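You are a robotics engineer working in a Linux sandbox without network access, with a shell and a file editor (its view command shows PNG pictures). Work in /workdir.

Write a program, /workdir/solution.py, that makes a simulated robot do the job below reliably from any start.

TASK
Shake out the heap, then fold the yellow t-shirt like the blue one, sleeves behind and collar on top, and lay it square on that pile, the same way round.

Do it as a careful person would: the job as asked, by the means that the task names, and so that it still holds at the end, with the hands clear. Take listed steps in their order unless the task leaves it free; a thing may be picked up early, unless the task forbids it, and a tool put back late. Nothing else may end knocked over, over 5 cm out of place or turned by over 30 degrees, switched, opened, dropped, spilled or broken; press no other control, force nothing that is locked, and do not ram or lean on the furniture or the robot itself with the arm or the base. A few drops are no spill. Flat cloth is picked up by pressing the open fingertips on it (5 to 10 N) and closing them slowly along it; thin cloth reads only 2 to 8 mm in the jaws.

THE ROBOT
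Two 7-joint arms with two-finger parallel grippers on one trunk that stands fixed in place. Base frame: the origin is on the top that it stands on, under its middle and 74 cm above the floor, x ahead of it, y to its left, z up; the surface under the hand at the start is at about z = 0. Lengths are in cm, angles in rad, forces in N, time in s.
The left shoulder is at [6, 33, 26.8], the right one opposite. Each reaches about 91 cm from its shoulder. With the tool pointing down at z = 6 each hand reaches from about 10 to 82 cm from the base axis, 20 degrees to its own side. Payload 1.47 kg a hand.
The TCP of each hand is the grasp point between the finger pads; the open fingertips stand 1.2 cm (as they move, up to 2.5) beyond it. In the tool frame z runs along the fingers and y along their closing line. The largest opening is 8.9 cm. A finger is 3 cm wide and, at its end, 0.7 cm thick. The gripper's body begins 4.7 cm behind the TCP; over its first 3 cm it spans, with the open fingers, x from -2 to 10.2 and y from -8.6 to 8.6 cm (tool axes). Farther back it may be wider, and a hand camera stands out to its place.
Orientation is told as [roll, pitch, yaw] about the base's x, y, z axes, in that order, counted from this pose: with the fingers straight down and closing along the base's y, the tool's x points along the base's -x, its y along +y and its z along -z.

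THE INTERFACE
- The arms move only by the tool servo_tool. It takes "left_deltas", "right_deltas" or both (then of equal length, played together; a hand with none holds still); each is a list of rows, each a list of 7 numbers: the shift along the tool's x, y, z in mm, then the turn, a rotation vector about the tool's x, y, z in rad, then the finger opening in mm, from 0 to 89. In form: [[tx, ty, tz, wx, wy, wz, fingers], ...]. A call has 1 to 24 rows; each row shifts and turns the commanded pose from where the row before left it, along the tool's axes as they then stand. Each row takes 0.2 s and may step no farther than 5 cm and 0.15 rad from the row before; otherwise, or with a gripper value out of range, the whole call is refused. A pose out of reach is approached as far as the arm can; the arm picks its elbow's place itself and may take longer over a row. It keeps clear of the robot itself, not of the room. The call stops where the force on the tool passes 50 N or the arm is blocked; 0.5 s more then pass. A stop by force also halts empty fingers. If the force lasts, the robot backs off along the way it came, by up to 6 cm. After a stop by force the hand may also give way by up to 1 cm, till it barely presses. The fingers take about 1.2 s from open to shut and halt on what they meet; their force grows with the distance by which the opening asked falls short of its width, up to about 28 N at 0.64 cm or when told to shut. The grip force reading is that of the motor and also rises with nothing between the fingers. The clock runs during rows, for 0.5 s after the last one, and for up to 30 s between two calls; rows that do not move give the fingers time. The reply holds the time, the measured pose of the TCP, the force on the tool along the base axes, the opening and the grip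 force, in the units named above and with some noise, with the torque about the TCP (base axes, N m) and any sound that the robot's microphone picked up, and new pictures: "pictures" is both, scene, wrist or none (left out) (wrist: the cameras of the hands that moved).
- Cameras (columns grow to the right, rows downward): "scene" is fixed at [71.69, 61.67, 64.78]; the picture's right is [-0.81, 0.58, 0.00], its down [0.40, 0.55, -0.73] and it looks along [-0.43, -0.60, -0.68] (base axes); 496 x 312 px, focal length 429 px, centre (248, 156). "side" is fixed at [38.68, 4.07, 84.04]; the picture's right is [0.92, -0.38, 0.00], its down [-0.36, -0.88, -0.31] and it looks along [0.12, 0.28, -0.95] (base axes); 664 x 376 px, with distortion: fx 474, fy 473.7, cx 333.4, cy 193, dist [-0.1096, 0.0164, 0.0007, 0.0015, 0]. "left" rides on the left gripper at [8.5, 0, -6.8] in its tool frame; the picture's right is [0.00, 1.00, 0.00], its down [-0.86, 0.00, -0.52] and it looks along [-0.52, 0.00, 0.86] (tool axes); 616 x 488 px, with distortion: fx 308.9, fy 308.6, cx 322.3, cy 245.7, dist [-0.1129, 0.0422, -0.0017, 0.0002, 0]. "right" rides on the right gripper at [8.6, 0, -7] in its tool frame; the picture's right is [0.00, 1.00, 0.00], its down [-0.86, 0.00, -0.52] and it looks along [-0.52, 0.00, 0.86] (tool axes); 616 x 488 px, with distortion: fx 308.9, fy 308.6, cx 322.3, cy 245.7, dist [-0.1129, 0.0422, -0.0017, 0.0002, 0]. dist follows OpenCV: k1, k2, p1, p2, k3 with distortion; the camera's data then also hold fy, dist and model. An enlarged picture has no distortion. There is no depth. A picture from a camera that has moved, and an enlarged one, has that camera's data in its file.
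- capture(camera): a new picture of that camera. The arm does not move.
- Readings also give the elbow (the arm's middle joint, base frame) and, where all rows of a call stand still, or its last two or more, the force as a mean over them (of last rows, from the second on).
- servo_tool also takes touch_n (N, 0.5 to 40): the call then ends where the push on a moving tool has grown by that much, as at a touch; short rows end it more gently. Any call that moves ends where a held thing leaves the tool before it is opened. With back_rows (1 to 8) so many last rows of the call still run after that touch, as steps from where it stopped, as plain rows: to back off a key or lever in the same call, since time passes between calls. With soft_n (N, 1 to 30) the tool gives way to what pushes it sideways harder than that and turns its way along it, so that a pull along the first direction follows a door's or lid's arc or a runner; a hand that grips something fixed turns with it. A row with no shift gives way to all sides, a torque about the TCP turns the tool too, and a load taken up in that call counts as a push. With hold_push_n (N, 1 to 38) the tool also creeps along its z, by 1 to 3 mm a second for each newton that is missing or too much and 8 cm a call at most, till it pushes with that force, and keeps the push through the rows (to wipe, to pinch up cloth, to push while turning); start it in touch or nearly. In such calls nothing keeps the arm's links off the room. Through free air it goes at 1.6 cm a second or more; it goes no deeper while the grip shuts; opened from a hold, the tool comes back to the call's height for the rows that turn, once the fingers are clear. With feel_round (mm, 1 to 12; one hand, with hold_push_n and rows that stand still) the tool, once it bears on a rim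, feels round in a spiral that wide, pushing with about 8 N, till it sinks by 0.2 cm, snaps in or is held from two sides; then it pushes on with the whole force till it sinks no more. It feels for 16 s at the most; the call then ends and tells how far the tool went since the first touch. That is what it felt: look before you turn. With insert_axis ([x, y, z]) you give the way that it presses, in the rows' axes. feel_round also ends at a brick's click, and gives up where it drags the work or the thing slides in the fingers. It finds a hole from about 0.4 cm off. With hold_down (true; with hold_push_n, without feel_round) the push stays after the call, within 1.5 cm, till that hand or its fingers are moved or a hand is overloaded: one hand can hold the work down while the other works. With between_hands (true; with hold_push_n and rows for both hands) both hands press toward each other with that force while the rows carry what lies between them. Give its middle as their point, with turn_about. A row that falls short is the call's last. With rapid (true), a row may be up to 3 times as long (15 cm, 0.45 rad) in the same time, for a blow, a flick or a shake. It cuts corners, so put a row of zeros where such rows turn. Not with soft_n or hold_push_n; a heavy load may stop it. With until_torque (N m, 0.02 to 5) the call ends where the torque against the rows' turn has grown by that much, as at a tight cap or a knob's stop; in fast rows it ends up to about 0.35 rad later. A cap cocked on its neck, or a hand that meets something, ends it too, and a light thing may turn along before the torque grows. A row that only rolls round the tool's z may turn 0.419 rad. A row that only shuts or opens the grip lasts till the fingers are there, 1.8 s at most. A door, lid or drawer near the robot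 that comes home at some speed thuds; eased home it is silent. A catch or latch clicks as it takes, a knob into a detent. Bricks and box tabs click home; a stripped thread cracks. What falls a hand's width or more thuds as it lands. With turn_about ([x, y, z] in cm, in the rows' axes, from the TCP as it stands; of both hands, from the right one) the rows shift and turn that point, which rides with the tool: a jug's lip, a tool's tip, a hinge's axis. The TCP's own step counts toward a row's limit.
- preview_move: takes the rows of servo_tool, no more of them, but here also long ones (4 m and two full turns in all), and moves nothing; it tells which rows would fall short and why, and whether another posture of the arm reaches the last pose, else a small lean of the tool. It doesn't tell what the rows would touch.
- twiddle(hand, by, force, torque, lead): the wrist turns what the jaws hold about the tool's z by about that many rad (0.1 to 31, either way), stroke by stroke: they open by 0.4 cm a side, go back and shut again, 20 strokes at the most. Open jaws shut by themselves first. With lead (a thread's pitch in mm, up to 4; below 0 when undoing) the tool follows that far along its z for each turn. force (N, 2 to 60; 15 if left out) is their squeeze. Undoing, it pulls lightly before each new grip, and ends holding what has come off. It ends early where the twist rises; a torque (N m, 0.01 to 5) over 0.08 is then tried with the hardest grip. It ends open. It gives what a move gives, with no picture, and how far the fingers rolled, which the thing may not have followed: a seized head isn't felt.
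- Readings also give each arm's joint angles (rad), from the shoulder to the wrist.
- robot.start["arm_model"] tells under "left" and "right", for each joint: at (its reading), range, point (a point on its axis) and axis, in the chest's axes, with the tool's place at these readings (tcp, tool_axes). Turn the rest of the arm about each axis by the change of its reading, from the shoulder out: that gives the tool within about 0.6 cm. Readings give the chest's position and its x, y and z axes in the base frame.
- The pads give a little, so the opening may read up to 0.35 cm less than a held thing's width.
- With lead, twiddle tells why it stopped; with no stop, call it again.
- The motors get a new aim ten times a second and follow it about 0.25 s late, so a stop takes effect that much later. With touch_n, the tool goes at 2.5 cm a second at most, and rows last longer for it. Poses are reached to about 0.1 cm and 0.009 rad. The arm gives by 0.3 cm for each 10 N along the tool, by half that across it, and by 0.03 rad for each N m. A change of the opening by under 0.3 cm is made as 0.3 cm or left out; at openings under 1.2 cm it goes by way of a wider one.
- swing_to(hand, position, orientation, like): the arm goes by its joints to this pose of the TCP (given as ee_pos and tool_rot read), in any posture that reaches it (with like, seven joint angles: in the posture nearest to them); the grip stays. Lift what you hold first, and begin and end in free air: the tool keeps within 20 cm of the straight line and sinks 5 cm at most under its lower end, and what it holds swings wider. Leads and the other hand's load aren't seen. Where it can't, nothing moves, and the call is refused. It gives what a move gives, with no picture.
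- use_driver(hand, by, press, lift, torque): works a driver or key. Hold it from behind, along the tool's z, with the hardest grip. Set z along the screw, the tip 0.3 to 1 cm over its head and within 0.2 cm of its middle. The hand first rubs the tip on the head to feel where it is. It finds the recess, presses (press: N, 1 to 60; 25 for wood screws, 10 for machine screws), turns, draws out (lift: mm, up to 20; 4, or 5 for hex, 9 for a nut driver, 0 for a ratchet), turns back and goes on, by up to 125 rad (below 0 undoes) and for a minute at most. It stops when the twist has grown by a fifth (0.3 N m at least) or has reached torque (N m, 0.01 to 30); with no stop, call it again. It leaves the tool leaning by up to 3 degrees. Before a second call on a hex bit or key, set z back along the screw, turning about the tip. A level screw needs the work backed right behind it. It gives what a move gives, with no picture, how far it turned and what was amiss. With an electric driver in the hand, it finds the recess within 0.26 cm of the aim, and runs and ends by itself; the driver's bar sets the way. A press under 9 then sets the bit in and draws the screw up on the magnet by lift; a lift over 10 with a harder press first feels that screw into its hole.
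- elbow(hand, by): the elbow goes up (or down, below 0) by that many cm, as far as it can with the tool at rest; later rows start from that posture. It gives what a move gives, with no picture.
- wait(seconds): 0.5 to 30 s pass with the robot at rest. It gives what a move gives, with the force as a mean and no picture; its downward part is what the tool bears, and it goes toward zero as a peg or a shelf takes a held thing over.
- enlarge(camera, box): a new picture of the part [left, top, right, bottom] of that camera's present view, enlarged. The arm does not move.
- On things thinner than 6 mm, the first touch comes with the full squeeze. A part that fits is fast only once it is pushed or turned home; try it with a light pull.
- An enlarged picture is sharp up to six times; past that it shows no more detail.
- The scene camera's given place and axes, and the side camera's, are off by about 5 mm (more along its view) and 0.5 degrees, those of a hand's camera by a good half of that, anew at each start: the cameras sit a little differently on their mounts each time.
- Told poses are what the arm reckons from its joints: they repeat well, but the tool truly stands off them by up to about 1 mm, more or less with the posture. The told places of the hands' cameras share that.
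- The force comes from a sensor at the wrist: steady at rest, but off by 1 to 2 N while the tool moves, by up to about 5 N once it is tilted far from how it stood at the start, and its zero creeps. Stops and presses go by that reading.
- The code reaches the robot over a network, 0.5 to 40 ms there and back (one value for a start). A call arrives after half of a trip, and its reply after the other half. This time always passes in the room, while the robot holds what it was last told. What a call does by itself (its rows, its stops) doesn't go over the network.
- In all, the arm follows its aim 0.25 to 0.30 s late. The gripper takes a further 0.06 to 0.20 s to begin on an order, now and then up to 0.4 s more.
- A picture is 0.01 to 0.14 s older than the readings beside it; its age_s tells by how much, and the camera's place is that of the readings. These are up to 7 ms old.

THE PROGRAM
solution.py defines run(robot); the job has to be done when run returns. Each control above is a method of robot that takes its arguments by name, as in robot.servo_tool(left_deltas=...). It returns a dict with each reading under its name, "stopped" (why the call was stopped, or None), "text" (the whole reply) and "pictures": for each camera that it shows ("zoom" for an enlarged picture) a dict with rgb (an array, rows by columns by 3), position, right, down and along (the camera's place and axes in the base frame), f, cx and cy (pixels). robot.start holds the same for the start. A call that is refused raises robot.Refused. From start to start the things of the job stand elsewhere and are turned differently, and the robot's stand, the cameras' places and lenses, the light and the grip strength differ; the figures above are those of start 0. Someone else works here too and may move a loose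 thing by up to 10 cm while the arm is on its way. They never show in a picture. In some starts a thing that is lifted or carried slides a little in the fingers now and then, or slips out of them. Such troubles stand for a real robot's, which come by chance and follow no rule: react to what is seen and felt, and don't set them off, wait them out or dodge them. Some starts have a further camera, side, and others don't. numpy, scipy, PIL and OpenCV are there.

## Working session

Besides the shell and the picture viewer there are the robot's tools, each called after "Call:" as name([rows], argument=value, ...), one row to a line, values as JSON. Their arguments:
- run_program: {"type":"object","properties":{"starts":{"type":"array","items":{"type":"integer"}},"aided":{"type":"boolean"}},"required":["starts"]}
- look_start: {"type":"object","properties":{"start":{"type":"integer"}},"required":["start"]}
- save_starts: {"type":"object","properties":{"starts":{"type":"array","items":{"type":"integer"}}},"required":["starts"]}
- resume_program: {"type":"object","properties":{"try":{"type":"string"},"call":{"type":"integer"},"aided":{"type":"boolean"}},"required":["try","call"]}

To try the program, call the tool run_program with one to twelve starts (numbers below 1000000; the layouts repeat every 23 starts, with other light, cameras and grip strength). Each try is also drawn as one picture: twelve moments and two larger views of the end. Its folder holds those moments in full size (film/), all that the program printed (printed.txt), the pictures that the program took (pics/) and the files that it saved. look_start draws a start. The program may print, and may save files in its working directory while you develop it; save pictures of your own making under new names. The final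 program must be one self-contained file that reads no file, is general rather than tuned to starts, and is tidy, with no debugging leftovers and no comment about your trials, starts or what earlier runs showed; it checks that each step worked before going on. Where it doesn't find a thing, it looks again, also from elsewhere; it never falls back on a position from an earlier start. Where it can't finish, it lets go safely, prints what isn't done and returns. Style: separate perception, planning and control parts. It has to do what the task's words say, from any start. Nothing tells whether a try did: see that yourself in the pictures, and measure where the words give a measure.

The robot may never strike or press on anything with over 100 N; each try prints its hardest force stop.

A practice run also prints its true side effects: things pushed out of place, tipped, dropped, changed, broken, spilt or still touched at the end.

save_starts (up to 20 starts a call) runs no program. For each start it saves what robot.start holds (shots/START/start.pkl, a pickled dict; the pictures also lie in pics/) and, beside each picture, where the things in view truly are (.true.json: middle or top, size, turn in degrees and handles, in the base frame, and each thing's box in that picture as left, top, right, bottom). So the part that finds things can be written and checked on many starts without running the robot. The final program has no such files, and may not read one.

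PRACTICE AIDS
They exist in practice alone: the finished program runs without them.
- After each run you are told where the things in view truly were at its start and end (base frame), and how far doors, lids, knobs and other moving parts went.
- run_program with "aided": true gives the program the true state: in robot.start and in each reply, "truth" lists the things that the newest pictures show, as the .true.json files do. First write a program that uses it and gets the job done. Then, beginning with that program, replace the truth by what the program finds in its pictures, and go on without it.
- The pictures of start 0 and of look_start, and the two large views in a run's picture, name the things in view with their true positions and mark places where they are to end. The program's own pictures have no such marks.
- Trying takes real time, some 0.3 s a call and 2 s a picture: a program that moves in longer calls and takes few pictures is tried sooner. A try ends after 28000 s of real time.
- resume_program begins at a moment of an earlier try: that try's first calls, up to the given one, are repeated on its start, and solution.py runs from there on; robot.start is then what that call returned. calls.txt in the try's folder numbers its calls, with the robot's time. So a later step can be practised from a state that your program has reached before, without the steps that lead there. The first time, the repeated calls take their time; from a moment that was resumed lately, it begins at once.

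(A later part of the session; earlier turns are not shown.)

Call:
run_program(starts=[55,56,57,58,59,60,61,62,63,64,65,66])

```text
start 55: the program ran to its end; ended at 434 s after 170 calls; force stops 0; side effects: none; picture: runs/025_start55/film.png
truly, at the start (base frame, cm): yellow t-shirt middle [54.8, 16.6, 3.2], its own corners (two of the hem, then the upper outer ends) [[47.0, 15.0, 0.1], [54.1, 16.9, 0.1], [61.1, 7.6, 0.1], [48.2, 23.4, 0.1]], the middle of its top edge [63.4, 15.6, 0.5], 20% lying open
truly, at the end (base frame, cm): yellow t-shirt middle [34.0, -1.5, 1.3], its own corners (two of the hem, then the upper outer ends) [[54.5, 3.3, 1.2], [54.1, -5.0, 0.5], [25.7, 0.9, 1.7], [27.3, -3.0, 3.4]], the middle of its top edge [19.5, -1.0, 0.6], 41% lying open; folded blue t-shirt middle [26.5, -48.6, 3.1], turned -99.0 degrees; folded green t-shirt middle [26.7, -49.3, 1.0], turned -100.0 degrees; checked napkin middle [54.8, -50.4, 2.2], its own corners [[63.6, -44.7, 0.1], [57.5, -55.5, 0.1], [56.9, -58.0, 0.1], [44.1, -38.5, 0.1]], 26% lying open
A step failed: the sides are not folded in to the width of the pile.
Not done: the yellow shirt does not lie neatly folded on the pile.

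start 56: the program ran to its end; ended at 389 s after 162 calls; force stops 0; side effects: none; picture: runs/025_start56/film.png
truly, at the start (base frame, cm): yellow t-shirt middle [59.6, 22.4, 3.2], its own corners (two of the hem, then the upper outer ends) [[51.7, 22.2, 0.1], [59.0, 22.8, 0.1], [64.3, 12.4, 0.1], [54.4, 30.3, 0.1]], the middle of its top edge [67.9, 19.9, 0.5], 20% lying open
truly, at the end (base frame, cm): yellow t-shirt middle [24.6, -49.1, 5.6], its own corners (two of the hem, then the upper outer ends) [[24.5, -53.0, 4.3], [35.9, -54.3, 4.7], [23.4, -43.7, 5.3], [25.9, -42.2, 4.9]], the middle of its top edge [36.9, -52.1, 4.3], 31% lying open; folded blue t-shirt middle [27.4, -48.8, 3.1], turned -89.0 degrees; folded green t-shirt middle [27.9, -48.7, 1.0], turned -89.0 degrees; checked napkin middle [54.8, -50.4, 2.2], its own corners [[63.6, -44.7, 0.1], [57.5, -55.5, 0.1], [56.9, -58.0, 0.1], [44.1, -38.5, 0.1]], 26% lying open
A step failed: the folded shirt is not right: it differs from the pile in size, it is not square, it does not lie square on the pile.
Not done: the yellow shirt does not lie neatly folded on the pile.

start 57: the program ran to its end; ended at 726 s after 302 calls; force stops 0; side effects: none; picture: runs/025_start57/film.png
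truly, at the start (base frame, cm): yellow t-shirt middle [49.8, 25.9, 3.2], its own corners (two of the hem, then the upper outer ends) [[42.0, 27.3, 0.1], [49.3, 26.4, 0.1], [52.3, 15.1, 0.1], [46.3, 34.7, 0.1]], the middle of its top edge [57.4, 21.7, 0.5], 20% lying open
truly, at the end (base frame, cm): yellow t-shirt middle [25.6, -48.5, 5.4], its own corners (two of the hem, then the upper outer ends) [[37.5, -48.1, 4.7], [35.4, -52.9, 5.7], [29.9, -47.0, 6.6], [24.4, -49.2, 4.6]], the middle of its top edge [35.0, -49.3, 5.7], 25% lying open; folded blue t-shirt middle [25.9, -48.8, 3.1], turned -98.0 degrees; folded green t-shirt middle [26.1, -49.5, 1.0], turned -99.0 degrees; checked napkin middle [54.8, -50.4, 2.2], its own corners [[63.6, -44.7, 0.1], [57.5, -55.5, 0.1], [56.9, -58.0, 0.1], [44.1, -38.5, 0.1]], 26% lying open
A step failed: forced redo.
The yellow shirt lies folded on the pile.

start 58: the program ran to its end; ended at 805 s after 326 calls; force stops 0; side effects: none; picture: runs/025_start58/film.png
truly, at the start (base frame, cm): yellow t-shirt middle [63.8, 24.7, 3.2], its own corners (two of the hem, then the upper outer ends) [[55.9, 23.9, 0.1], [63.1, 25.0, 0.1], [69.1, 15.1, 0.1], [57.9, 32.2, 0.1]], the middle of its top edge [72.2, 22.8, 0.5], 21% lying open
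truly, at the end (base frame, cm): yellow t-shirt middle [31.2, -44.9, 5.4], its own corners (two of the hem, then the upper outer ends) [[39.9, -43.9, 5.0], [40.5, -46.7, 5.3], [31.1, -40.7, 6.2], [28.7, -38.7, 5.2]], the middle of its top edge [42.4, -43.9, 4.3], 27% lying open; folded blue t-shirt middle [32.1, -45.0, 3.1], turned -88.0 degrees; folded green t-shirt middle [32.6, -44.8, 1.0], turned -88.0 degrees; checked napkin middle [59.8, -45.4, 2.2], its own corners [[68.6, -39.7, 0.1], [62.5, -50.5, 0.1], [61.9, -53.0, 0.1], [49.1, -33.5, 0.1]], 26% lying open
A step failed: forced redo.
The yellow shirt lies folded on the pile.

start 59: the program ran to its end; ended at 490 s after 207 calls; force stops 0; side effects: none; picture: runs/025_start59/film.png
truly, at the start (base frame, cm): yellow t-shirt middle [56.2, 25.0, 3.2], its own corners (two of the hem, then the upper outer ends) [[48.3, 24.7, 0.1], [55.6, 25.4, 0.1], [61.0, 15.0, 0.1], [50.9, 32.8, 0.1]], the middle of its top edge [64.6, 22.6, 0.5], 21% lying open
truly, at the end (base frame, cm): yellow t-shirt middle [30.0, -42.8, 5.4], its own corners (two of the hem, then the upper outer ends) [[40.6, -43.8, 5.5], [40.2, -45.3, 5.4], [29.6, -37.4, 5.9], [27.2, -39.5, 5.1]], the middle of its top edge [41.0, -43.1, 5.8], 24% lying open; folded blue t-shirt middle [31.2, -43.4, 3.1], turned -93.0 degrees; folded green t-shirt middle [31.4, -43.7, 1.0], turned -94.0 degrees; checked napkin middle [59.8, -45.4, 2.2], its own corners [[68.6, -39.7, 0.1], [62.5, -50.5, 0.1], [61.9, -53.0, 0.1], [49.1, -33.5, 0.1]], 26% lying open
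A step failed: an arm cannot follow its path.
The yellow shirt lies folded on the pile.

start 60: the program ran to its end; ended at 326 s after 156 calls; force stops 0; side effects: none; picture: runs/025_start60/film.png
truly, at the start (base frame, cm): yellow t-shirt middle [59.1, 36.2, 3.2], its own corners (two of the hem, then the upper outer ends) [[51.7, 39.1, 0.1], [58.6, 36.8, 0.1], [59.5, 25.2, 0.1], [57.3, 45.5, 0.1]], the middle of its top edge [65.8, 30.7, 0.5], 21% lying open
truly, at the end (base frame, cm): yellow t-shirt middle [25.1, -33.7, 5.4], its own corners (two of the hem, then the upper outer ends) [[35.7, -33.4, 4.9], [34.8, -35.1, 5.1], [25.9, -28.9, 5.7], [23.9, -31.5, 5.1]], the middle of its top edge [35.7, -33.2, 5.4], 25% lying open; folded blue t-shirt middle [26.6, -34.0, 3.1], turned -85.0 degrees; folded green t-shirt middle [27.1, -33.6, 1.0], turned -86.0 degrees; checked napkin middle [54.8, -35.4, 2.2], its own corners [[63.7, -29.7, 0.1], [57.5, -40.5, 0.1], [56.9, -43.0, 0.1], [44.1, -23.5, 0.1]], 26% lying open
The yellow shirt lies folded on the pile.

start 61: the program ran to its end; ended at 277 s after 126 calls; force stops 0; side effects: none; picture: runs/025_start61/film.png
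truly, at the start (base frame, cm): yellow t-shirt middle [60.5, 18.2, 3.2], its own corners (two of the hem, then the upper outer ends) [[52.7, 16.8, 0.1], [59.8, 18.5, 0.1], [66.7, 9.1, 0.1], [54.0, 25.2, 0.1]], the middle of its top edge [69.1, 17.1, 0.5], 21% lying open
truly, at the end (base frame, cm): yellow t-shirt middle [24.6, -48.9, 5.4], its own corners (two of the hem, then the upper outer ends) [[33.9, -46.3, 5.0], [34.1, -50.0, 5.0], [23.7, -45.1, 5.9], [23.3, -46.5, 5.0]], the middle of its top edge [35.6, -46.7, 4.5], 26% lying open; folded blue t-shirt middle [25.8, -49.6, 3.1], turned -78.0 degrees; folded green t-shirt middle [26.1, -48.9, 1.0], turned -79.0 degrees; checked napkin middle [54.8, -50.4, 2.2], its own corners [[63.6, -44.7, 0.1], [57.5, -55.5, 0.1], [56.9, -58.0, 0.1], [44.1, -38.5, 0.1]], 26% lying open
The yellow shirt lies folded on the pile.

start 62: the program ran to its end; ended at 258 s after 109 calls; force stops 0; side effects: none; picture: runs/025_start62/film.png
truly, at the start (base frame, cm): yellow t-shirt middle [55.8, 25.2, 3.2], its own corners (two of the hem, then the upper outer ends) [[47.9, 24.7, 0.1], [55.1, 25.6, 0.1], [60.9, 15.4, 0.1], [50.2, 32.8, 0.1]], the middle of its top edge [64.2, 23.1, 0.5], 20% lying open
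truly, at the end (base frame, cm): yellow t-shirt middle [30.1, -44.7, 5.3], its own corners (two of the hem, then the upper outer ends) [[40.7, -43.8, 4.8], [40.3, -45.9, 5.5], [32.3, -41.0, 5.4], [31.5, -49.4, 5.1]], the middle of its top edge [40.0, -45.3, 5.4], 24% lying open; folded blue t-shirt middle [31.3, -44.8, 3.1], turned -86.0 degrees; folded green t-shirt middle [31.8, -44.4, 1.0], turned -87.0 degrees; checked napkin middle [59.8, -45.4, 2.2], its own corners [[68.6, -39.7, 0.1], [62.5, -50.5, 0.1], [61.9, -53.0, 0.1], [49.1, -33.5, 0.1]], 26% lying open
The yellow shirt lies folded on the pile.

start 63: the program ran to its end; ended at 257 s after 110 calls; force stops 0; side effects: none; picture: runs/025_start63/film.png
truly, at the start (base frame, cm): yellow t-shirt middle [64.9, 31.2, 3.2], its own corners (two of the hem, then the upper outer ends) [[56.9, 31.3, 0.1], [64.2, 31.6, 0.1], [69.1, 21.0, 0.1], [60.0, 39.3, 0.1]], the middle of its top edge [73.1, 28.3, 0.5], 20% lying open
truly, at the end (base frame, cm): yellow t-shirt middle [30.8, -43.2, 5.3], its own corners (two of the hem, then the upper outer ends) [[42.5, -41.1, 4.7], [41.9, -45.8, 5.6], [29.6, -39.2, 5.5], [28.9, -44.3, 4.8]], the middle of its top edge [40.5, -41.2, 5.8], 27% lying open; folded blue t-shirt middle [32.2, -43.4, 3.1], turned -89.0 degrees; folded green t-shirt middle [32.6, -43.4, 1.0], turned -90.0 degrees; checked napkin middle [59.8, -45.4, 2.2], its own corners [[68.6, -39.7, 0.1], [62.5, -50.5, 0.1], [61.9, -53.0, 0.1], [49.1, -33.5, 0.1]], 26% lying open
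The yellow shirt lies folded on the pile.

start 64: the program ran to its end; ended at 257 s after 114 calls; force stops 0; side effects: none; picture: runs/025_start64/film.png
truly, at the start (base frame, cm): yellow t-shirt middle [60.6, 26.0, 3.2], its own corners (two of the hem, then the upper outer ends) [[52.7, 26.7, 0.1], [60.0, 26.4, 0.1], [64.0, 15.4, 0.1], [56.4, 34.4, 0.1]], the middle of its top edge [68.6, 22.4, 0.5], 21% lying open
truly, at the end (base frame, cm): yellow t-shirt middle [26.3, -49.7, 5.3], its own corners (two of the hem, then the upper outer ends) [[35.7, -49.0, 5.1], [35.4, -53.6, 5.5], [27.4, -46.6, 5.5], [26.9, -50.2, 4.7]], the middle of its top edge [37.1, -49.7, 4.4], 27% lying open; folded blue t-shirt middle [27.6, -50.0, 3.1], turned -95.0 degrees; folded green t-shirt middle [27.9, -50.4, 1.0], turned -96.0 degrees; checked napkin middle [54.8, -50.4, 2.2], its own corners [[63.6, -44.7, 0.1], [57.5, -55.5, 0.1], [56.9, -58.0, 0.1], [44.1, -38.5, 0.1]], 26% lying open
The yellow shirt lies folded on the pile.

start 65: the program ran to its end; ended at 559 s after 242 calls; force stops 0; side effects: none; picture: runs/025_start65/film.png
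truly, at the start (base frame, cm): yellow t-shirt middle [55.7, 32.2, 3.2], its own corners (two of the hem, then the upper outer ends) [[47.8, 32.6, 0.1], [55.1, 32.6, 0.1], [59.5, 21.8, 0.1], [51.1, 40.4, 0.1]], the middle of its top edge [63.8, 29.0, 0.5], 21% lying open
truly, at the end (base frame, cm): yellow t-shirt middle [30.5, -43.5, 5.4], its own corners (two of the hem, then the upper outer ends) [[42.4, -44.3, 4.9], [41.2, -47.3, 5.8], [29.6, -38.9, 5.8], [26.4, -43.7, 5.1]], the middle of its top edge [39.7, -46.3, 6.1], 25% lying open; folded blue t-shirt middle [31.6, -43.8, 3.1], turned -102.0 degrees; folded green t-shirt middle [31.7, -44.4, 1.0], turned -102.0 degrees; checked napkin middle [59.8, -45.4, 2.2], its own corners [[68.7, -39.6, 0.1], [62.5, -50.5, 0.1], [61.9, -53.0, 0.1], [49.1, -33.5, 0.1]], 26% lying open
A step failed: stopped in row 4 (right hand): the held thing left the tool; the commanded pose is now the measured one.
The yellow shirt lies folded on the pile.

start 66: the program ran to its end; ended at 254 s after 108 calls; force stops 0; side effects: none; picture: runs/025_start66/film.png
truly, at the start (base frame, cm): yellow t-shirt middle [54.1, 29.6, 3.2], its own corners (two of the hem, then the upper outer ends) [[46.2, 30.5, 0.1], [53.5, 30.1, 0.1], [57.3, 19.1, 0.1], [49.9, 38.1, 0.1]], the middle of its top edge [62.0, 26.0, 0.5], 21% lying open
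truly, at the end (base frame, cm): yellow t-shirt middle [32.1, -44.7, 5.3], its own corners (two of the hem, then the upper outer ends) [[42.6, -43.2, 5.7], [41.9, -46.3, 5.6], [33.3, -38.0, 5.6], [35.0, -49.7, 5.4]], the middle of its top edge [43.1, -44.6, 5.7], 24% lying open; folded blue t-shirt middle [32.5, -45.0, 3.1], turned -89.0 degrees; folded green t-shirt middle [32.9, -44.9, 1.0], turned -90.0 degrees; checked napkin middle [59.8, -45.4, 2.2], its own corners [[68.6, -39.7, 0.1], [62.5, -50.5, 0.1], [61.9, -53.0, 0.1], [49.1, -33.5, 0.1]], 26% lying open
The yellow shirt lies folded on the pile.
```

```bash
cd /workdir && python3 dev/brief.py 025 2>&1 | grep -v '^ *$' | cut -c1-420
```

```text
55: v1 tips v2 hem v3 hem v4 hem v5 turn_round v6 hem v7 hem v8 hem v9 hem v10 sleeves side 1 v11 side -1 v12 in_half v13 !the sides are not folded in to the width of the pile let_go
56: v1 tips v2 hem v3 turn_round v4 hem v5 turn_round v6 hem v7 sleeves side 1 v8 side -1 v9 in_half v10 lay v11 
    check table [49.07, -1.2] -0.14 20.17 19.6 [1.01, 0.31, 0.67, 0.94, 0.47] top None
    v12 
    check pile [-0.6, 0.13] -0.1 21.72 20.35 [1.31, 0.81, 1.14, 0.56, 0.41, 1.13] top None
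    pat v13 
    check pile [-0.62, 0.16] -0.07 21.76 20.46 [1.35, 0.7, 1.06, 0.75, 0.45, 1.03] top None
    !the folded shirt is not right: it differs from the pile in size, it is let_go
57: v1 tips v2 hem v3 sleeves side 1 v4 side -1 v5 in_half v6 lay v7 
    check table [49.41, 0.37] 0.03 20.16 16.07 [0.44, 0.18, 0.2, 0.13, 0.48] top None
    v8 
    check pile [0.7, -0.02] -0.02 20.12 16.32 [0.35, 0.31, 0.31, 0.19, 0.49, 0.46] top None
    !forced redo let_go v9 fetch tail v10 hem v11 apex tail v12 apex tail v13 hem v14 turn_round v15 hem v16 sleeves side 1 v17 side -1 v18 in_half v19 lay v20 
    check table [48.93, -0.82] 0.09 20.49 16.47 [0.27, 0.33, 0.29, 0.12, 0.47] top None
    v21 
    check pile [0.63, 0.2] -0.1 20.1 16.69 [0.24, 0.33, 0.42, 0.19, 0.48, 0.74] top None
    pat v22 
    check pile [0.66, 0.06] -0.12 20.46 16.65 [0.2, 0.22, 0.47, 0.25, 0.5, 0.73] top None
58: v1 tips v2 hem v3 sleeves side 1 v4 side -1 v5 in_half v6 lay v7 
    check table [51.14, -0.49] 0.02 20.36 16.54 [0.27, 0.49, 0.32, 0.31, 0.5] top None
    v8 
    check pile [0.53, -0.11] -0.03 20.34 17.29 [0.2, 0.74, 0.52, 0.12, 0.46, 0.41] top None
    !forced redo let_go v9 fetch tail v10 apex tail v11 hem v12 apex tail v13 hem v14 apex tail v15 apex tips v16 hem v17 sleeves side 1 v18 side -1 v19 in_half v20 lay v21 
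    check table [50.0, -0.1] 0.0 20.4 17.0 [0.18, 0.28, 0.37, 0.12, 0.53] top None
    v22 
    check pile [0.19, -0.13] -0.01 20.06 17.41 [0.32, 0.41, 0.34, 0.06, 0.47, 0.25] top None
    pat v23 
    check pile [0.12, -0.03] -0.01 20.73 17.52 [0.12, 0.37, 0.38, 0.13, 0.49, 0.11] top None
59: v1 tips v2 hem v3 sleeves side 1 v4 side -1 v5 in_half v6 MEET MEET MEET !an arm cannot follow its path let_go v7 tail v8 apex tail v9 hem v10 sleeves side 1 v11 side -1 v12 in_half v13 lay v14 
    check table [49.14, -1.32] 0.02 20.36 15.67 [0.48, 0.18, 0.13, 0.06, 0.49] top None
    v15 
    check pile [-0.11, 0.45] -0.05 20.14 15.7 [0.47, 0.26, 0.35, 0.06, 0.49, 0.62] top None
    pat v16 
    check pile [-0.15, 0.42] -0.06 20.45 15.67 [0.48, 0.3, 0.37, 0.06, 0.5, 0.65] top None
60: v1 tips !the fingers did not take the cloth let_go v2 tips !the fingers did not take the cloth let_go v3 tips draw_in v4 tips v5 hem v6 sleeves side 1 v7 side -1 v8 in_half v9 lay v10 
    check table [50.4, 7.0] 0.0 20.8 16.4 [0.26, 0.14, 0.3, 0.06, 0.44] top None
    v11 
    check pile [-0.55, 0.16] -0.05 20.21 16.72 [0.2, 0.65, 0.49, 0.0, 0.44, 0.5] top None
    pat v12 
    check pile [-0.58, 0.19] -0.04 20.5 16.69 [0.14, 0.61, 0.42, 0.0, 0.45, 0.41] top None
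61: v1 tips draw_in v2 tips v3 hem v4 sleeves side 1 v5 side -1 v6 in_half v7 lay v8 
    check table [50.03, -0.68] 0.03 20.1 16.56 [0.38, 0.21, 0.33, 0.0, 0.46] top None
    v9 
    check pile [0.1, 0.62] -0.08 20.66 17.3 [0.16, 0.71, 0.39, 0.13, 0.46, 0.59] top None
    pat v10 
    check pile [0.14, 0.73] -0.07 20.98 17.29 [0.05, 0.63, 0.41, 0.19, 0.5, 0.62] top None
62: v1 tips v2 hem v3 sleeves side 1 v4 side -1 v5 in_half v6 lay v7 
    check table [49.15, -0.66] 0.02 19.85 16.02 [0.43, 0.18, 0.21, 0.37, 0.47] top None
    v8 
    check pile [-0.43, -0.07] -0.09 20.2 16.2 [0.35, 0.41, 0.42, 0.19, 0.44, 0.58] top None
    pat v9 
    check pile [-0.53, -0.06] -0.09 20.4 16.2 [0.35, 0.41, 0.37, 0.12, 0.45, 0.58] top None
63: v1 tips v2 hem v3 sleeves side 1 v4 side -1 v5 in_half v6 lay v7 
    check table [49.78, -0.05] 0.06 19.94 16.88 [0.36, 0.27, 0.18, 0.63, 0.51] top None
    v8 
    check pile [-0.16, 0.21] 0.01 20.57 17.24 [0.1, 0.14, 0.27, 0.56, 0.52, 0.16] top None
    pat v9 
    check pile [-0.19, 0.26] 0.03 20.71 17.34 [0.08, 0.16, 0.22, 0.63, 0.53, 0.26] top None
64: v1 tips v2 hem v3 sleeves side 1 v4 side -1 v5 in_half v6 lay v7 
    check table [49.22, -0.08] 0.04 20.37 18.05 [0.31, 0.2, 0.39, 0.06, 0.46] top None
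    v8 
    check pile [-0.24, 0.31] -0.01 20.89 18.55 [0.43, 0.64, 0.34, 0.19, 0.44, 0.38] top None
    pat v9 
    check pile [-0.27, 0.34] 0.01 21.12 18.61 [0.45, 0.55, 0.37, 0.19, 0.45, 0.39] top None
65: v1 tips v2 hem v3 sleeves side 1 v4 side -1 v5 in_half v6 lay v7 
    check table [50.33, -0.24] -0.06 20.53 16.48 [0.36, 0.2, 0.13, 0.0, 0.5] top None
    v8 
    check pile [0.35, -0.42] -0.02 20.24 16.74 [0.27, 0.72, 0.28, 0.19, 0.47, 0.37] top None
    pat STOP#104 !stopped in row 4 (right hand): the held thing left the tool; the comma let_go v9 fetch tail v10 hem v11 turn_round v12 hem v13 sleeves side 1 v14 side -1 v15 in_half v16 lay v17 
    check table [48.87, 0.89] 0.01 20.65 17.1 [0.08, 0.14, 0.63, 0.25, 0.59] top None
    v18 
    check pile [0.5, 0.04] -0.09 19.95 17.0 [0.36, 0.15, 0.77, 0.25, 0.54, 0.69] top None
    pat v19 
    check pile [0.38, 0.02] -0.07 20.32 17.06 [0.21, 0.19, 0.81, 0.06, 0.53, 0.51] top None
66: v1 tips v2 hem v3 sleeves side 1 v4 side -1 v5 in_half v6 lay v7 
    check table [50.48, 0.05] 0.04 20.61 15.84 [0.49, 0.26, 0.3, 0.12, 0.45] top None
    v8 
    check pile [0.76, 0.18] -0.02 20.4 16.15 [0.37, 0.55, 0.35, 0.0, 0.44, 0.41] top None
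    pat v9 
    check pile [0.65, 0.03] -0.03 20.75 16.18 [0.35, 0.46, 0.38, 0.06, 0.48, 0.36] top None
```

```bash
cd /workdir && sed -n '/== fold_in_half 0.0/,/== look 7/p' runs/025_start59/log.txt | cut -c1-260 | head -32; echo; grep -B6 -A6 "STOP stopped in row 4 (right hand): the held" runs/025_start65/log.txt | cut -c1-250;  sed -n '/== look 1 /,/== look 4/p' runs/025_start60/log.txt | cut -c1-240
```

```text
== fold_in_half 0.0
#65 servo 17  t=159.6 w=1224 l p 34.4,0.0,44.9 F -0.4,-0.6,-0.5 w 8.87 g 0 q 0.4,-0.3,0.5,1.7,-0.1,1.5,0.9 | r p 31.2,-38.1,28.3 F -0.1,0.1,-0.1 w 8.84 g 0 q -0.3,-0.8,0.0,2.5,0.0,1.4,-0.2 
#66 elbow 0 {'hand': 'left', 'by': 30.0} t=160.4 w=1225 l p 34.4,0.1,45.0 F -0.3,-0.7,-0.6 w 8.87 g 0 q 0.4,-0.3,0.5,1.7,-0.1,1.5,0.9 
     ! left hand out of reach, approached as far as the arm can: row 1
#67 pic left
== look 6 top None area 681.68 print 0.0 w 42.01 l 16.31 m 4.53 rise [0.01, 1.0] hem [38.25, -8.74]
== pinch left [17.7, 5.66] [0.98, -0.19] facing 1.38
== pinch right [17.5, -7.14] [0.98, 0.21] facing -1.36
#68 servo 15  t=164.4 w=1236 l p 18.0,5.8,10.8 F -0.5,-0.2,0.2 w 4.84 g 0 q 0.3,-0.7,0.9,2.9,0.8,0.8,2.0 | r p 17.9,-7.4,10.6 F 0.1,0.3,0.3 w 4.76 g 0 q -0.2,-1.7,1.2,2.8,1.4,1.7,1.5 
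#69 elbow 0 {'hand': 'left', 'by': 30.0} t=165.8 w=1238 l p 18.0,5.7,10.8 F 0.0,-0.4,-0.2 w 4.84 g 0 q 0.9,-0.5,0.3,2.9,0.2,0.6,2.4 
     ! left hand out of reach, approached as far as the arm can: row 1
#70 elbow 0 {'hand': 'right', 'by': 30.0} t=166.6 w=1239 r p 17.9,-7.4,10.7 F -0.2,0.3,0.1 w 4.76 g 0 q -0.2,-1.7,1.2,2.8,1.4,1.7,1.5 
     ! right hand out of reach, approached as far as the arm can: row 1
#71 servo 5  t=167.4 w=1240 l p 18.0,5.8,8.5 F 0.0,-0.4,-0.1 w 4.84 g 0 q 0.9,-0.4,0.3,2.9,0.3,0.5,2.3 | r p 17.9,-7.4,10.7 F -0.1,0.3,0.1 w 4.76 g 0 q -0.2,-1.7,1.2,2.8,1.4,1.7,1.5 
     ! right hand out of reach, approached as far as the arm can: row 1 (row 1: the arm would meet the robot's body; short by 2.2 cm and 0.0 rad)
#72 servo 4  t=168.1 w=1241 l p 18.0,5.8,6.3 F -0.2,-0.4,0.1 w 4.84 g 0 q 0.9,-0.3,0.3,2.9,0.3,0.4,2.3 | r p 17.9,-7.4,10.7 F 0.0,0.2,0.1 w 4.76 g 0 q -0.2,-1.7,1.2,2.8,1.4,1.7,1.5 
     ! right hand out of reach, approached as far as the arm can: row 1 (row 1: the arm would meet the robot's body; short by 4.5 cm and 0.0 rad)
#73 servo 3  t=168.9 w=1244 l p 18.0,5.7,4.0 F -0.2,-0.5,-0.4 w 4.84 g 0 q 0.9,-0.2,0.3,3.0,0.3,0.3,2.3 | r p 17.9,-7.4,10.7 F -0.1,0.2,0.1 w 4.76 g 0 q -0.2,-1.7,1.2,2.8,1.4,1.7,1.5 
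     ! right hand out of reach, approached as far as the arm can: row 1 (row 1: the arm would meet the robot's body; short by 5.0 cm and 0.0 rad)
== trouble in fold_in_half an arm cannot follow its path
== let_go
#74 servo 1  t=169.8 w=1252 l p 18.1,5.7,4.0 F -0.1,-0.3,-0.3 w 4.03 g 0 q 0.9,-0.2,0.3,3.0,0.3,0.3,2.3 | r p 17.9,-7.4,10.7 F -0.2,0.3,0.1 w 3.97 g 0 q -0.2,-1.7,1.2,2.8,1.4,1.7,1.5 
#75 servo 2  t=170.8 w=1260 l p 18.1,5.7,4.0 F 0.0,-0.3,-0.3 w 4.03 g 0 q 0.9,-0.2,0.3,3.0,0.3,0.3,2.3 | r p 17.9,-7.4,10.7 F -0.1,0.3,0.1 w 3.97 g 0 q -0.2,-1.7,1.2,2.8,1.4,1.7,1.5 
#76 servo 4  t=172.1 w=1267 l p 18.0,5.8,17.9 F -0.5,-0.5,-0.1 w 4.03 g 0 q 0.9,-0.7,0.3,2.8,0.2,0.9,2.3 | r p 17.9,-7.4,18.1 F 0.0,0.2,-0.2 w 3.97 g 0 q -0.3,-1.6,1.0,2.7,1.1,1.8,1.5 
#77 servo 20  t=177.4 w=1275 l p 34.4,-0.0,44.9 F -0.2,-0.4,-0.3 w 8.87 g 0 q 1.0,-0.2,-0.0,1.7,-0.3,1.5,1.0 | r p 31.0,-37.9,28.2 F -0.1,0.2,0.0 w 8.87 g 0 q -0.8,-0.9,0.4,2.5,0.3,1.5,-0.6 
#78 elbow 0 {'hand': 'right', 'by': 30.0} t=178.5 w=1277 r p 31.1,-37.9,28.2 F 0.0,0.1,0.0 w 8.87 g 0 q -0.5,-0.8,0.2,2.5,0.2,1.4,-0.4 
     ! right hand out of reach, approached as far as the arm can: row 1
#79 pic left
== look 7 top None area 694.56 print 0.0 w 42.21 l 16.39 m 4.62 rise [0.01, 1.0] hem [38.21, -8.7]
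== fold_in_half 0.0
#167 servo 17  t=405.4 w=3303 l p 34.2,0.1,45.0 F 0.3,-0.7,-0.5 w 8.87 g 0 q 1.0,-0.2,0.0,1.7,-0.2,1.5,1.0 | r p 30.8,-37.9,28.1 F -0.2,0.4,-0.2 w 8.87 g 0 q 0.1,-0.8,-0.2,2.5,-0.1,1.4,-0.0 
#168 pic left

check pile [0.35, -0.42] -0.02 20.24 16.74 size/out/square/collar/front/place [0.27, 0.72, 0.28, 0.19, 0.47, 0.37] top None
== pat
#100 servo 8  t=230.3 w=1946 r p 23.4,-46.4,7.5 F -1.2,-0.1,4.2 w 5.48 g 1 q -0.6,-0.5,-0.0,3.0,-0.1,0.8,-0.4 
#101 servo 7  t=232.3 w=1978 r p 25.0,-39.1,7.4 F -1.8,0.3,4.7 w 5.52 g 1 q -0.4,-0.6,0.2,3.0,0.1,0.9,-0.2 
#102 servo 8  t=234.4 w=2013 r p 28.3,-47.5,7.3 F -0.3,0.3,7.5 w 5.55 g 2 q -0.6,-0.4,-0.0,2.9,-0.0,0.6,-0.4 
#103 servo 7  t=236.4 w=2044 r p 29.9,-40.0,7.2 F -3.1,1.5,11.8 w 5.60 g 3 q -0.4,-0.5,0.2,3.0,0.1,0.6,-0.2 
#104 servo 8  t=237.4 w=2067 r p 30.6,-42.4,11.9 F 0.0,-0.3,0.7 w 5.48 g 0 q -0.5,-0.6,0.1,2.9,0.1,0.8,-0.2 STOP stopped in row 4 (right hand): the held thing left the tool; the commanded pose is now the measured one
== trouble in pat stopped in row 4 (right hand): the held thing left the tool; the commanded pose is now the measured one
== trouble in stack stopped in row 4 (right hand): the held thing left the tool; the commanded pose is now the measured one
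== let_go
#105 servo 1  t=239.0 w=2069 l p 30.8,37.9,28.1 F 0.3,0.2,-0.1 w 4.00 g 0 q -0.1,-0.8,-0.1,2.5,-0.1,1.4,-0.1 | r p 30.6,-42.4,11.9 F -0.3,-0.1,0.5 w 4.00 g 0 q -0.5,-0.6,0.1,2.9,0.1,0.8,-0.2 
#106 servo 2  t=239.9 w=2072 l p 30.8,37.9,28.1 F 0.3,0.1,-0.1 w 4.00 g 0 q -0.1,-0.8,-0.1,2.5,-0.1,1.4,-0.1 | r p 30.6,-42.4,11.9 F -0.2,-0.1,0.4 w 4.00 g 0 q -0.5,-0.6,0.1,2.9,0.1,0.8,-0.2 
#107 servo 2  t=241.0 w=2073 l p 30.8,37.9,28.1 F 0.1,0.2,0.0 w 4.00 g 0 q -0.1,-0.8,-0.1,2.5,-0.1,1.4,-0.1 | r p 30.6,-42.3,18.0 F -0.2,-0.2,0.3 w 4.00 g 0 q -0.5,-0.7,0.1,2.8,0.1,1.1,-0.2 
== look 1 top None area 302.64 print 0.0 w 22.11 l 15.46 m 8.27 rise [-0.95, -0.33] hem [66.52, 38.18]
== spread_by_tips
== pinch left [57.0, 47.79] [0.09, -1.0] facing 0.09
== pinch right [59.0, 23.67] [-0.15, 0.99] facing 0.15
#15 servo 19  t=24.9 w=40 l p 57.1,47.4,10.6 F -0.3,-0.1,-0.3 w 4.73 g 0 q 0.3,0.4,-0.6,1.9,0.3,0.9,-0.4 | r p 57.9,23.9,11.1 F 0.6,0.1,-0.4 w 4.76 g 0 q 0.9,1.0,0.0,1.1,-0.5,0.8,1.1 
#16 elbow 0 {'hand': 'left', 'by': 30.0} t=25.9 w=42 l p 57.1,47.4,10.6 F -0.1,-0.1,0.1 w 4.76 g 0 q 0.1,0.4,-0.4,2.0,0.2,0.8,-0.3 
     ! left hand out of reach, approached as far as the arm can: row 1
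#17 servo 6  t=27.6 w=52 l p 57.1,47.5,2.8 F -0.6,-0.1,3.6 w 4.76 g 1 q 0.1,0.5,-0.4,2.0,0.3,0.7,-0.4 | r p 57.9,23.9,3.1 F 0.6,-0.4,0.1 w 4.76 g 0 q 0.9,1.1,0.0,1.0,-0.5,0.7,1.1 
#18 servo 7 {'hold_push_n': 7.0} t=29.6 w=73 l p 57.4,45.1,3.0 F -0.9,1.0,6.0 w 0.29 g 3 q 0.1,0.5,-0.3,2.0,0.3,0.7,-0.3 | r p 57.9,26.5,2.9 F 0.4,0.5,5.1 w 0.00 g 0 q 0.9,1.2,0.0,0.8,-0.5,0.8,1.1 
#19 servo 3  t=32.2 w=107 l p 57.4,45.1,3.0 F -0.1,0.2,1.8 w 0.21 g 22 q 0.1,0.5,-0.3,2.0,0.3,0.7,-0.3 | r p 57.9,26.5,3.0 F 0.5,-0.2,0.3 w 0.00 g 19 q 0.9,1.2,0.0,0.8,-0.5,0.8,1.1 
#20 servo 1  t=33.3 w=125 l p 57.4,45.1,3.1 F -0.2,0.7,1.5 w 1.40 g 0 q 0.1,0.5,-0.3,2.0,0.3,0.7,-0.3 | r p 57.9,26.5,3.0 F 0.6,-0.6,0.9 w 1.20 g 0 q 0.9,1.2,0.0,0.8,-0.5,0.8,1.1 
#21 servo 6  t=35.1 w=143 l p 56.9,48.5,9.5 F 0.0,0.0,-0.3 w 3.41 g 0 q 0.1,0.4,-0.4,2.0,0.2,0.8,-0.4 | r p 58.4,22.8,9.5 F 0.8,-0.4,-0.1 w 3.41 g 0 q 0.9,1.0,0.0,1.1,-0.5,0.7,1.1 
== trouble in spread_by_tips the fingers did not take the cloth
== let_go
#22 servo 1  t=36.0 w=149 l p 56.9,48.5,9.6 F 0.0,-0.1,0.0 w 4.00 g 0 q 0.1,0.4,-0.4,2.0,0.2,0.8,-0.4 | r p 58.4,22.9,9.5 F 0.4,-0.6,-0.1 w 4.00 g 0 q 0.9,1.0,0.0,1.1,-0.5,0.7,1.1 
#23 servo 2  t=37.0 w=150 l p 56.9,48.5,9.5 F 0.0,0.0,0.0 w 4.00 g 0 q 0.1,0.4,-0.4,2.0,0.2,0.8,-0.4 | r p 58.4,22.9,9.5 F 0.3,-0.6,-0.1 w 4.00 g 0 q 0.9,1.0,0.0,1.1,-0.5,0.7,1.1 
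#24 servo 3  t=38.2 w=151 l p 56.9,48.5,18.1 F -0.2,0.0,0.0 w 4.00 g 0 q 0.1,0.3,-0.4,1.9,0.1,1.0,-0.3 | r p 58.5,22.9,18.0 F 0.4,-0.3,0.3 w 4.00 g 0 q 0.9,0.9,0.1,1.1,-0.5,0.9,1.0 
#25 servo 20  t=42.9 w=157 l p 34.3,7.8,44.8 F -0.5,-0.5,-0.8 w 8.89 g 0 q 0.5,-0.5,0.3,1.9,-0.1,1.5,0.7 | r p 30.9,-38.0,28.1 F -0.3,-0.1,0.0 w 8.89 g 0 q 0.3,-0.9,-0.3,2.5,-0.2,1.4,0.1 
#26 pic left
#27 servo 7  t=45.8 w=161 l p 39.4,35.9,43.3 F -0.7,-0.9,-1.6 w 8.89 g 0 q 0.4,-1.0,-0.3,2.4,-0.4,1.1,0.2 | r p 31.0,-37.9,28.1 F 0.1,-0.2,-0.2 w 8.89 g 0 q 0.3,-0.8,-0.3,2.5,-0.2,1.4,0.1 
#28 pic left
== look 2 top None area 311.68 print 0.28 w 20.75 l 17.42 m 8.73 rise [-0.95, -0.32] hem [68.35, 38.61]
== spread_by_tips
== pinch left [57.6, 46.99] [0.05, -1.0] facing 0.05
== pinch right [59.21, 24.27] [-0.13, 0.99] facing 0.13
#29 servo 19  t=51.6 w=168 l p 57.4,46.6,10.6 F -0.1,-0.2,-0.1 w 4.81 g 0 q 0.5,0.5,-0.8,1.9,0.5,0.9,-0.5 | r p 58.2,24.4,10.9 F 0.6,-0.5,-0.2 w 4.76 g 0 q 1.0,1.0,-0.1,1.0,-0.5,0.8,1.1 
#30 elbow 0 {'hand': 'left', 'by': 30.0} t=52.9 w=169 l p 57.4,46.6,10.6 F -0.2,0.0,-0.3 w 4.81 g 0 q 0.1,0.4,-0.3,1.9,0.2,0.8,-0.3 
     ! left hand out of reach, approached as far as the arm can: row 1
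#31 servo 6  t=54.6 w=179 l p 57.7,46.6,2.9 F -0.8,0.1,4.1 w 4.81 g 0 q 0.0,0.5,-0.3,2.0,0.2,0.7,-0.4 | r p 58.0,24.5,3.1 F 0.5,-0.3,0.2 w 4.76 g 0 q 1.0,1.1,-0.1,1.0,-0.5,0.7,1.2 
#32 servo 7 {'hold_push_n': 7.0} t=57.0 w=204 l p 58.0,44.3,3.0 F -0.4,1.7,6.1 w 0.21 g 23 q 0.1,0.5,-0.3,2.0,0.2,0.7,-0.3 | r p 58.0,27.2,2.9 F 0.6,0.4,4.8 w 0.05 g 0 q 1.0,1.2,-0.1,0.8,-0.5,0.8,1.1 
#33 servo 3  t=59.0 w=229 r p 58.0,27.2,3.0 F 0.1,-0.2,1.5 w 0.00 g 18 q 1.0,1.2,-0.1,0.8,-0.5,0.8,1.1 
#34 servo 1  t=61.1 w=259 l p 58.0,44.4,3.1 F -0.3,0.9,2.2 w 1.40 g 0 q 0.1,0.5,-0.3,2.0,0.2,0.7,-0.3 | r p 58.0,27.2,3.0 F 0.8,-1.1,2.0 w 1.17 g 0 q 1.0,1.2,-0.1,0.8,-0.5,0.8,1.1 
#35 servo 6  t=63.6 w=277 l p 57.6,47.6,9.5 F -0.3,0.0,-0.2 w 3.41 g 0 q 0.0,0.4,-0.3,1.9,0.2,0.8,-0.3 | r p 58.6,23.6,9.6 F 0.6,-0.8,0.0 w 3.35 g 0 q 1.0,1.0,-0.1,1.1,-0.5,0.8,1.1 
== trouble in spread_by_tips the fingers did not take the cloth
== let_go
#36 servo 1  t=65.5 w=279 l p 57.6,47.6,9.5 F -0.2,0.0,-0.2 w 4.00 g 0 q 0.0,0.4,-0.3,1.9,0.2,0.8,-0.3 | r p 58.6,23.5,9.5 F 0.7,-0.4,-0.4 w 3.95 g 0 q 1.0,1.0,-0.1,1.1,-0.5,0.8,1.1 
#37 servo 2  t=66.4 w=280 l p 57.6,47.6,9.5 F -0.3,0.1,-0.3 w 4.00 g 0 q 0.0,0.4,-0.3,1.9,0.2,0.8,-0.3 | r p 58.6,23.5,9.5 F 0.7,-0.3,-0.3 w 3.95 g 0 q 1.0,1.0,-0.1,1.1,-0.5,0.8,1.1 
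#38 servo 3  t=68.3 w=281 l p 57.6,47.7,17.9 F -0.2,-0.1,-0.2 w 4.00 g 0 q 0.0,0.3,-0.3,1.8,0.1,1.0,-0.3 | r p 58.5,23.5,18.0 F 0.8,-0.5,-0.1 w 3.95 g 0 q 1.0,0.9,-0.1,1.0,-0.4,0.9,1.0 
#39 servo 20  t=72.9 w=286 l p 34.1,8.1,45.0 F 0.2,-1.1,-1.1 w 8.89 g 0 q 0.4,-0.5,0.3,1.9,-0.0,1.5,0.7 | r p 31.2,-38.1,28.0 F 0.3,-0.1,-0.1 w 8.89 g 0 q 0.4,-0.9,-0.4,2.5,-0.3,1.5,0.2 
#40 elbow 0 {'hand': 'right', 'by': 30.0} t=74.0 w=287 r p 31.2,-38.1,28.0 F 0.3,0.0,0.2 w 8.89 g 0 q 0.1,-0.8,-0.2,2.5,-0.2,1.4,-0.0 
     ! right hand out of reach, approached as far as the arm can: row 1
#41 pic left
#42 servo 7  t=76.9 w=292 l p 39.3,36.1,43.5 F -0.8,-0.9,-1.7 w 8.89 g 0 q 0.3,-1.0,-0.2,2.4,-0.3,1.1,0.2 | r p 31.0,-38.0,28.2 F 0.2,0.0,-0.4 w 8.89 g 0 q 0.1,-0.8,-0.2,2.5,-0.2,1.4,-0.0 
#43 pic left
== look 3 top None area 315.72 print 0.4 w 20.87 l 16.89 m 8.58 rise [-0.95, -0.31] hem [67.86, 38.7]
== spread_by_tips
== draw_in
== pinch left [52.46, 45.79] [0.67, -0.74] facing 0.74
#44 servo 12  t=80.4 w=298 l p 52.8,45.6,10.8 F 0.0,0.1,0.0 w 4.84 g 0 q 0.3,0.2,-0.6,2.1,0.2,0.8,0.4 | r p 31.0,-38.0,28.1 F 0.1,-0.2,-0.3 w 8.89 g 0 q 0.1,-0.8,-0.2,2.5,-0.2,1.4,-0.0 
#45 servo 5  t=81.9 w=309 l p 52.8,45.4,2.8 F -1.2,-0.6,4.2 w 4.89 g 1 q 0.2,0.4,-0.5,2.2,0.4,0.6,0.2 
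#46 servo 7 {'hold_push_n': 7.0} t=83.9 w=336 l p 54.4,43.8,2.9 F -0.9,1.4,6.5 w 0.36 g 20 q 0.3,0.5,-0.5,2.1,0.4,0.6,0.3 
#47 servo 24  t=89.3 w=398 l p 33.2,20.8,5.2 F -0.3,-0.1,-0.3 w 0.31 g 23 q 0.8,-0.2,-0.5,2.8,-0.2,0.5,1.3 
#48 servo 6  t=91.0 w=419 l p 31.5,31.1,3.2 F -0.3,-0.2,0.7 w 0.31 g 24 q 0.6,-0.3,-0.6,3.0,-0.3,0.5,1.0 
#49 servo 1  t=92.0 w=433 l p 31.5,31.0,3.2 F -0.5,0.1,0.3 w 1.51 g 0 q 0.6,-0.3,-0.6,3.0,-0.3,0.5,1.0 
#50 servo 6  t=93.7 w=454 l p 29.4,34.0,10.2 F -0.2,0.0,0.2 w 3.43 g 0 q 0.4,-0.7,-0.6,3.0,-0.5,0.9,1.0 
#51 servo 10  t=96.4 w=457 l p 40.0,22.0,29.1 F -0.6,-0.4,-0.8 w 8.89 g 0 q 0.8,-0.7,-0.4,2.5,-0.4,1.1,0.7 | r p 31.0,-38.0,28.2 F 0.1,0.0,-0.1 w 8.89 g 0 q 0.1,-0.8,-0.2,2.5,-0.2,1.4,-0.0 
#52 pic left
== look 4 top None area 377.84 print 0.0 w 24.41 l 16.4 m 7.31 rise [-0.56, -0.83] hem [48.18, 29.92]
```

```bash
cd /workdir && python3 dev/zoom.py 318 32 025/55/1 025/55/2 025/55/3 025/55/4 025/55/5 025/55/6 025/55/7 025/55/8 025/55/9 025/55/10 025/55/11 025/55/12 025/55/13 025/56/7 025/56/8 025/56/9 025/56/10 025/56/11 025/56/13 025/60/1
```

```text
(no output)
```

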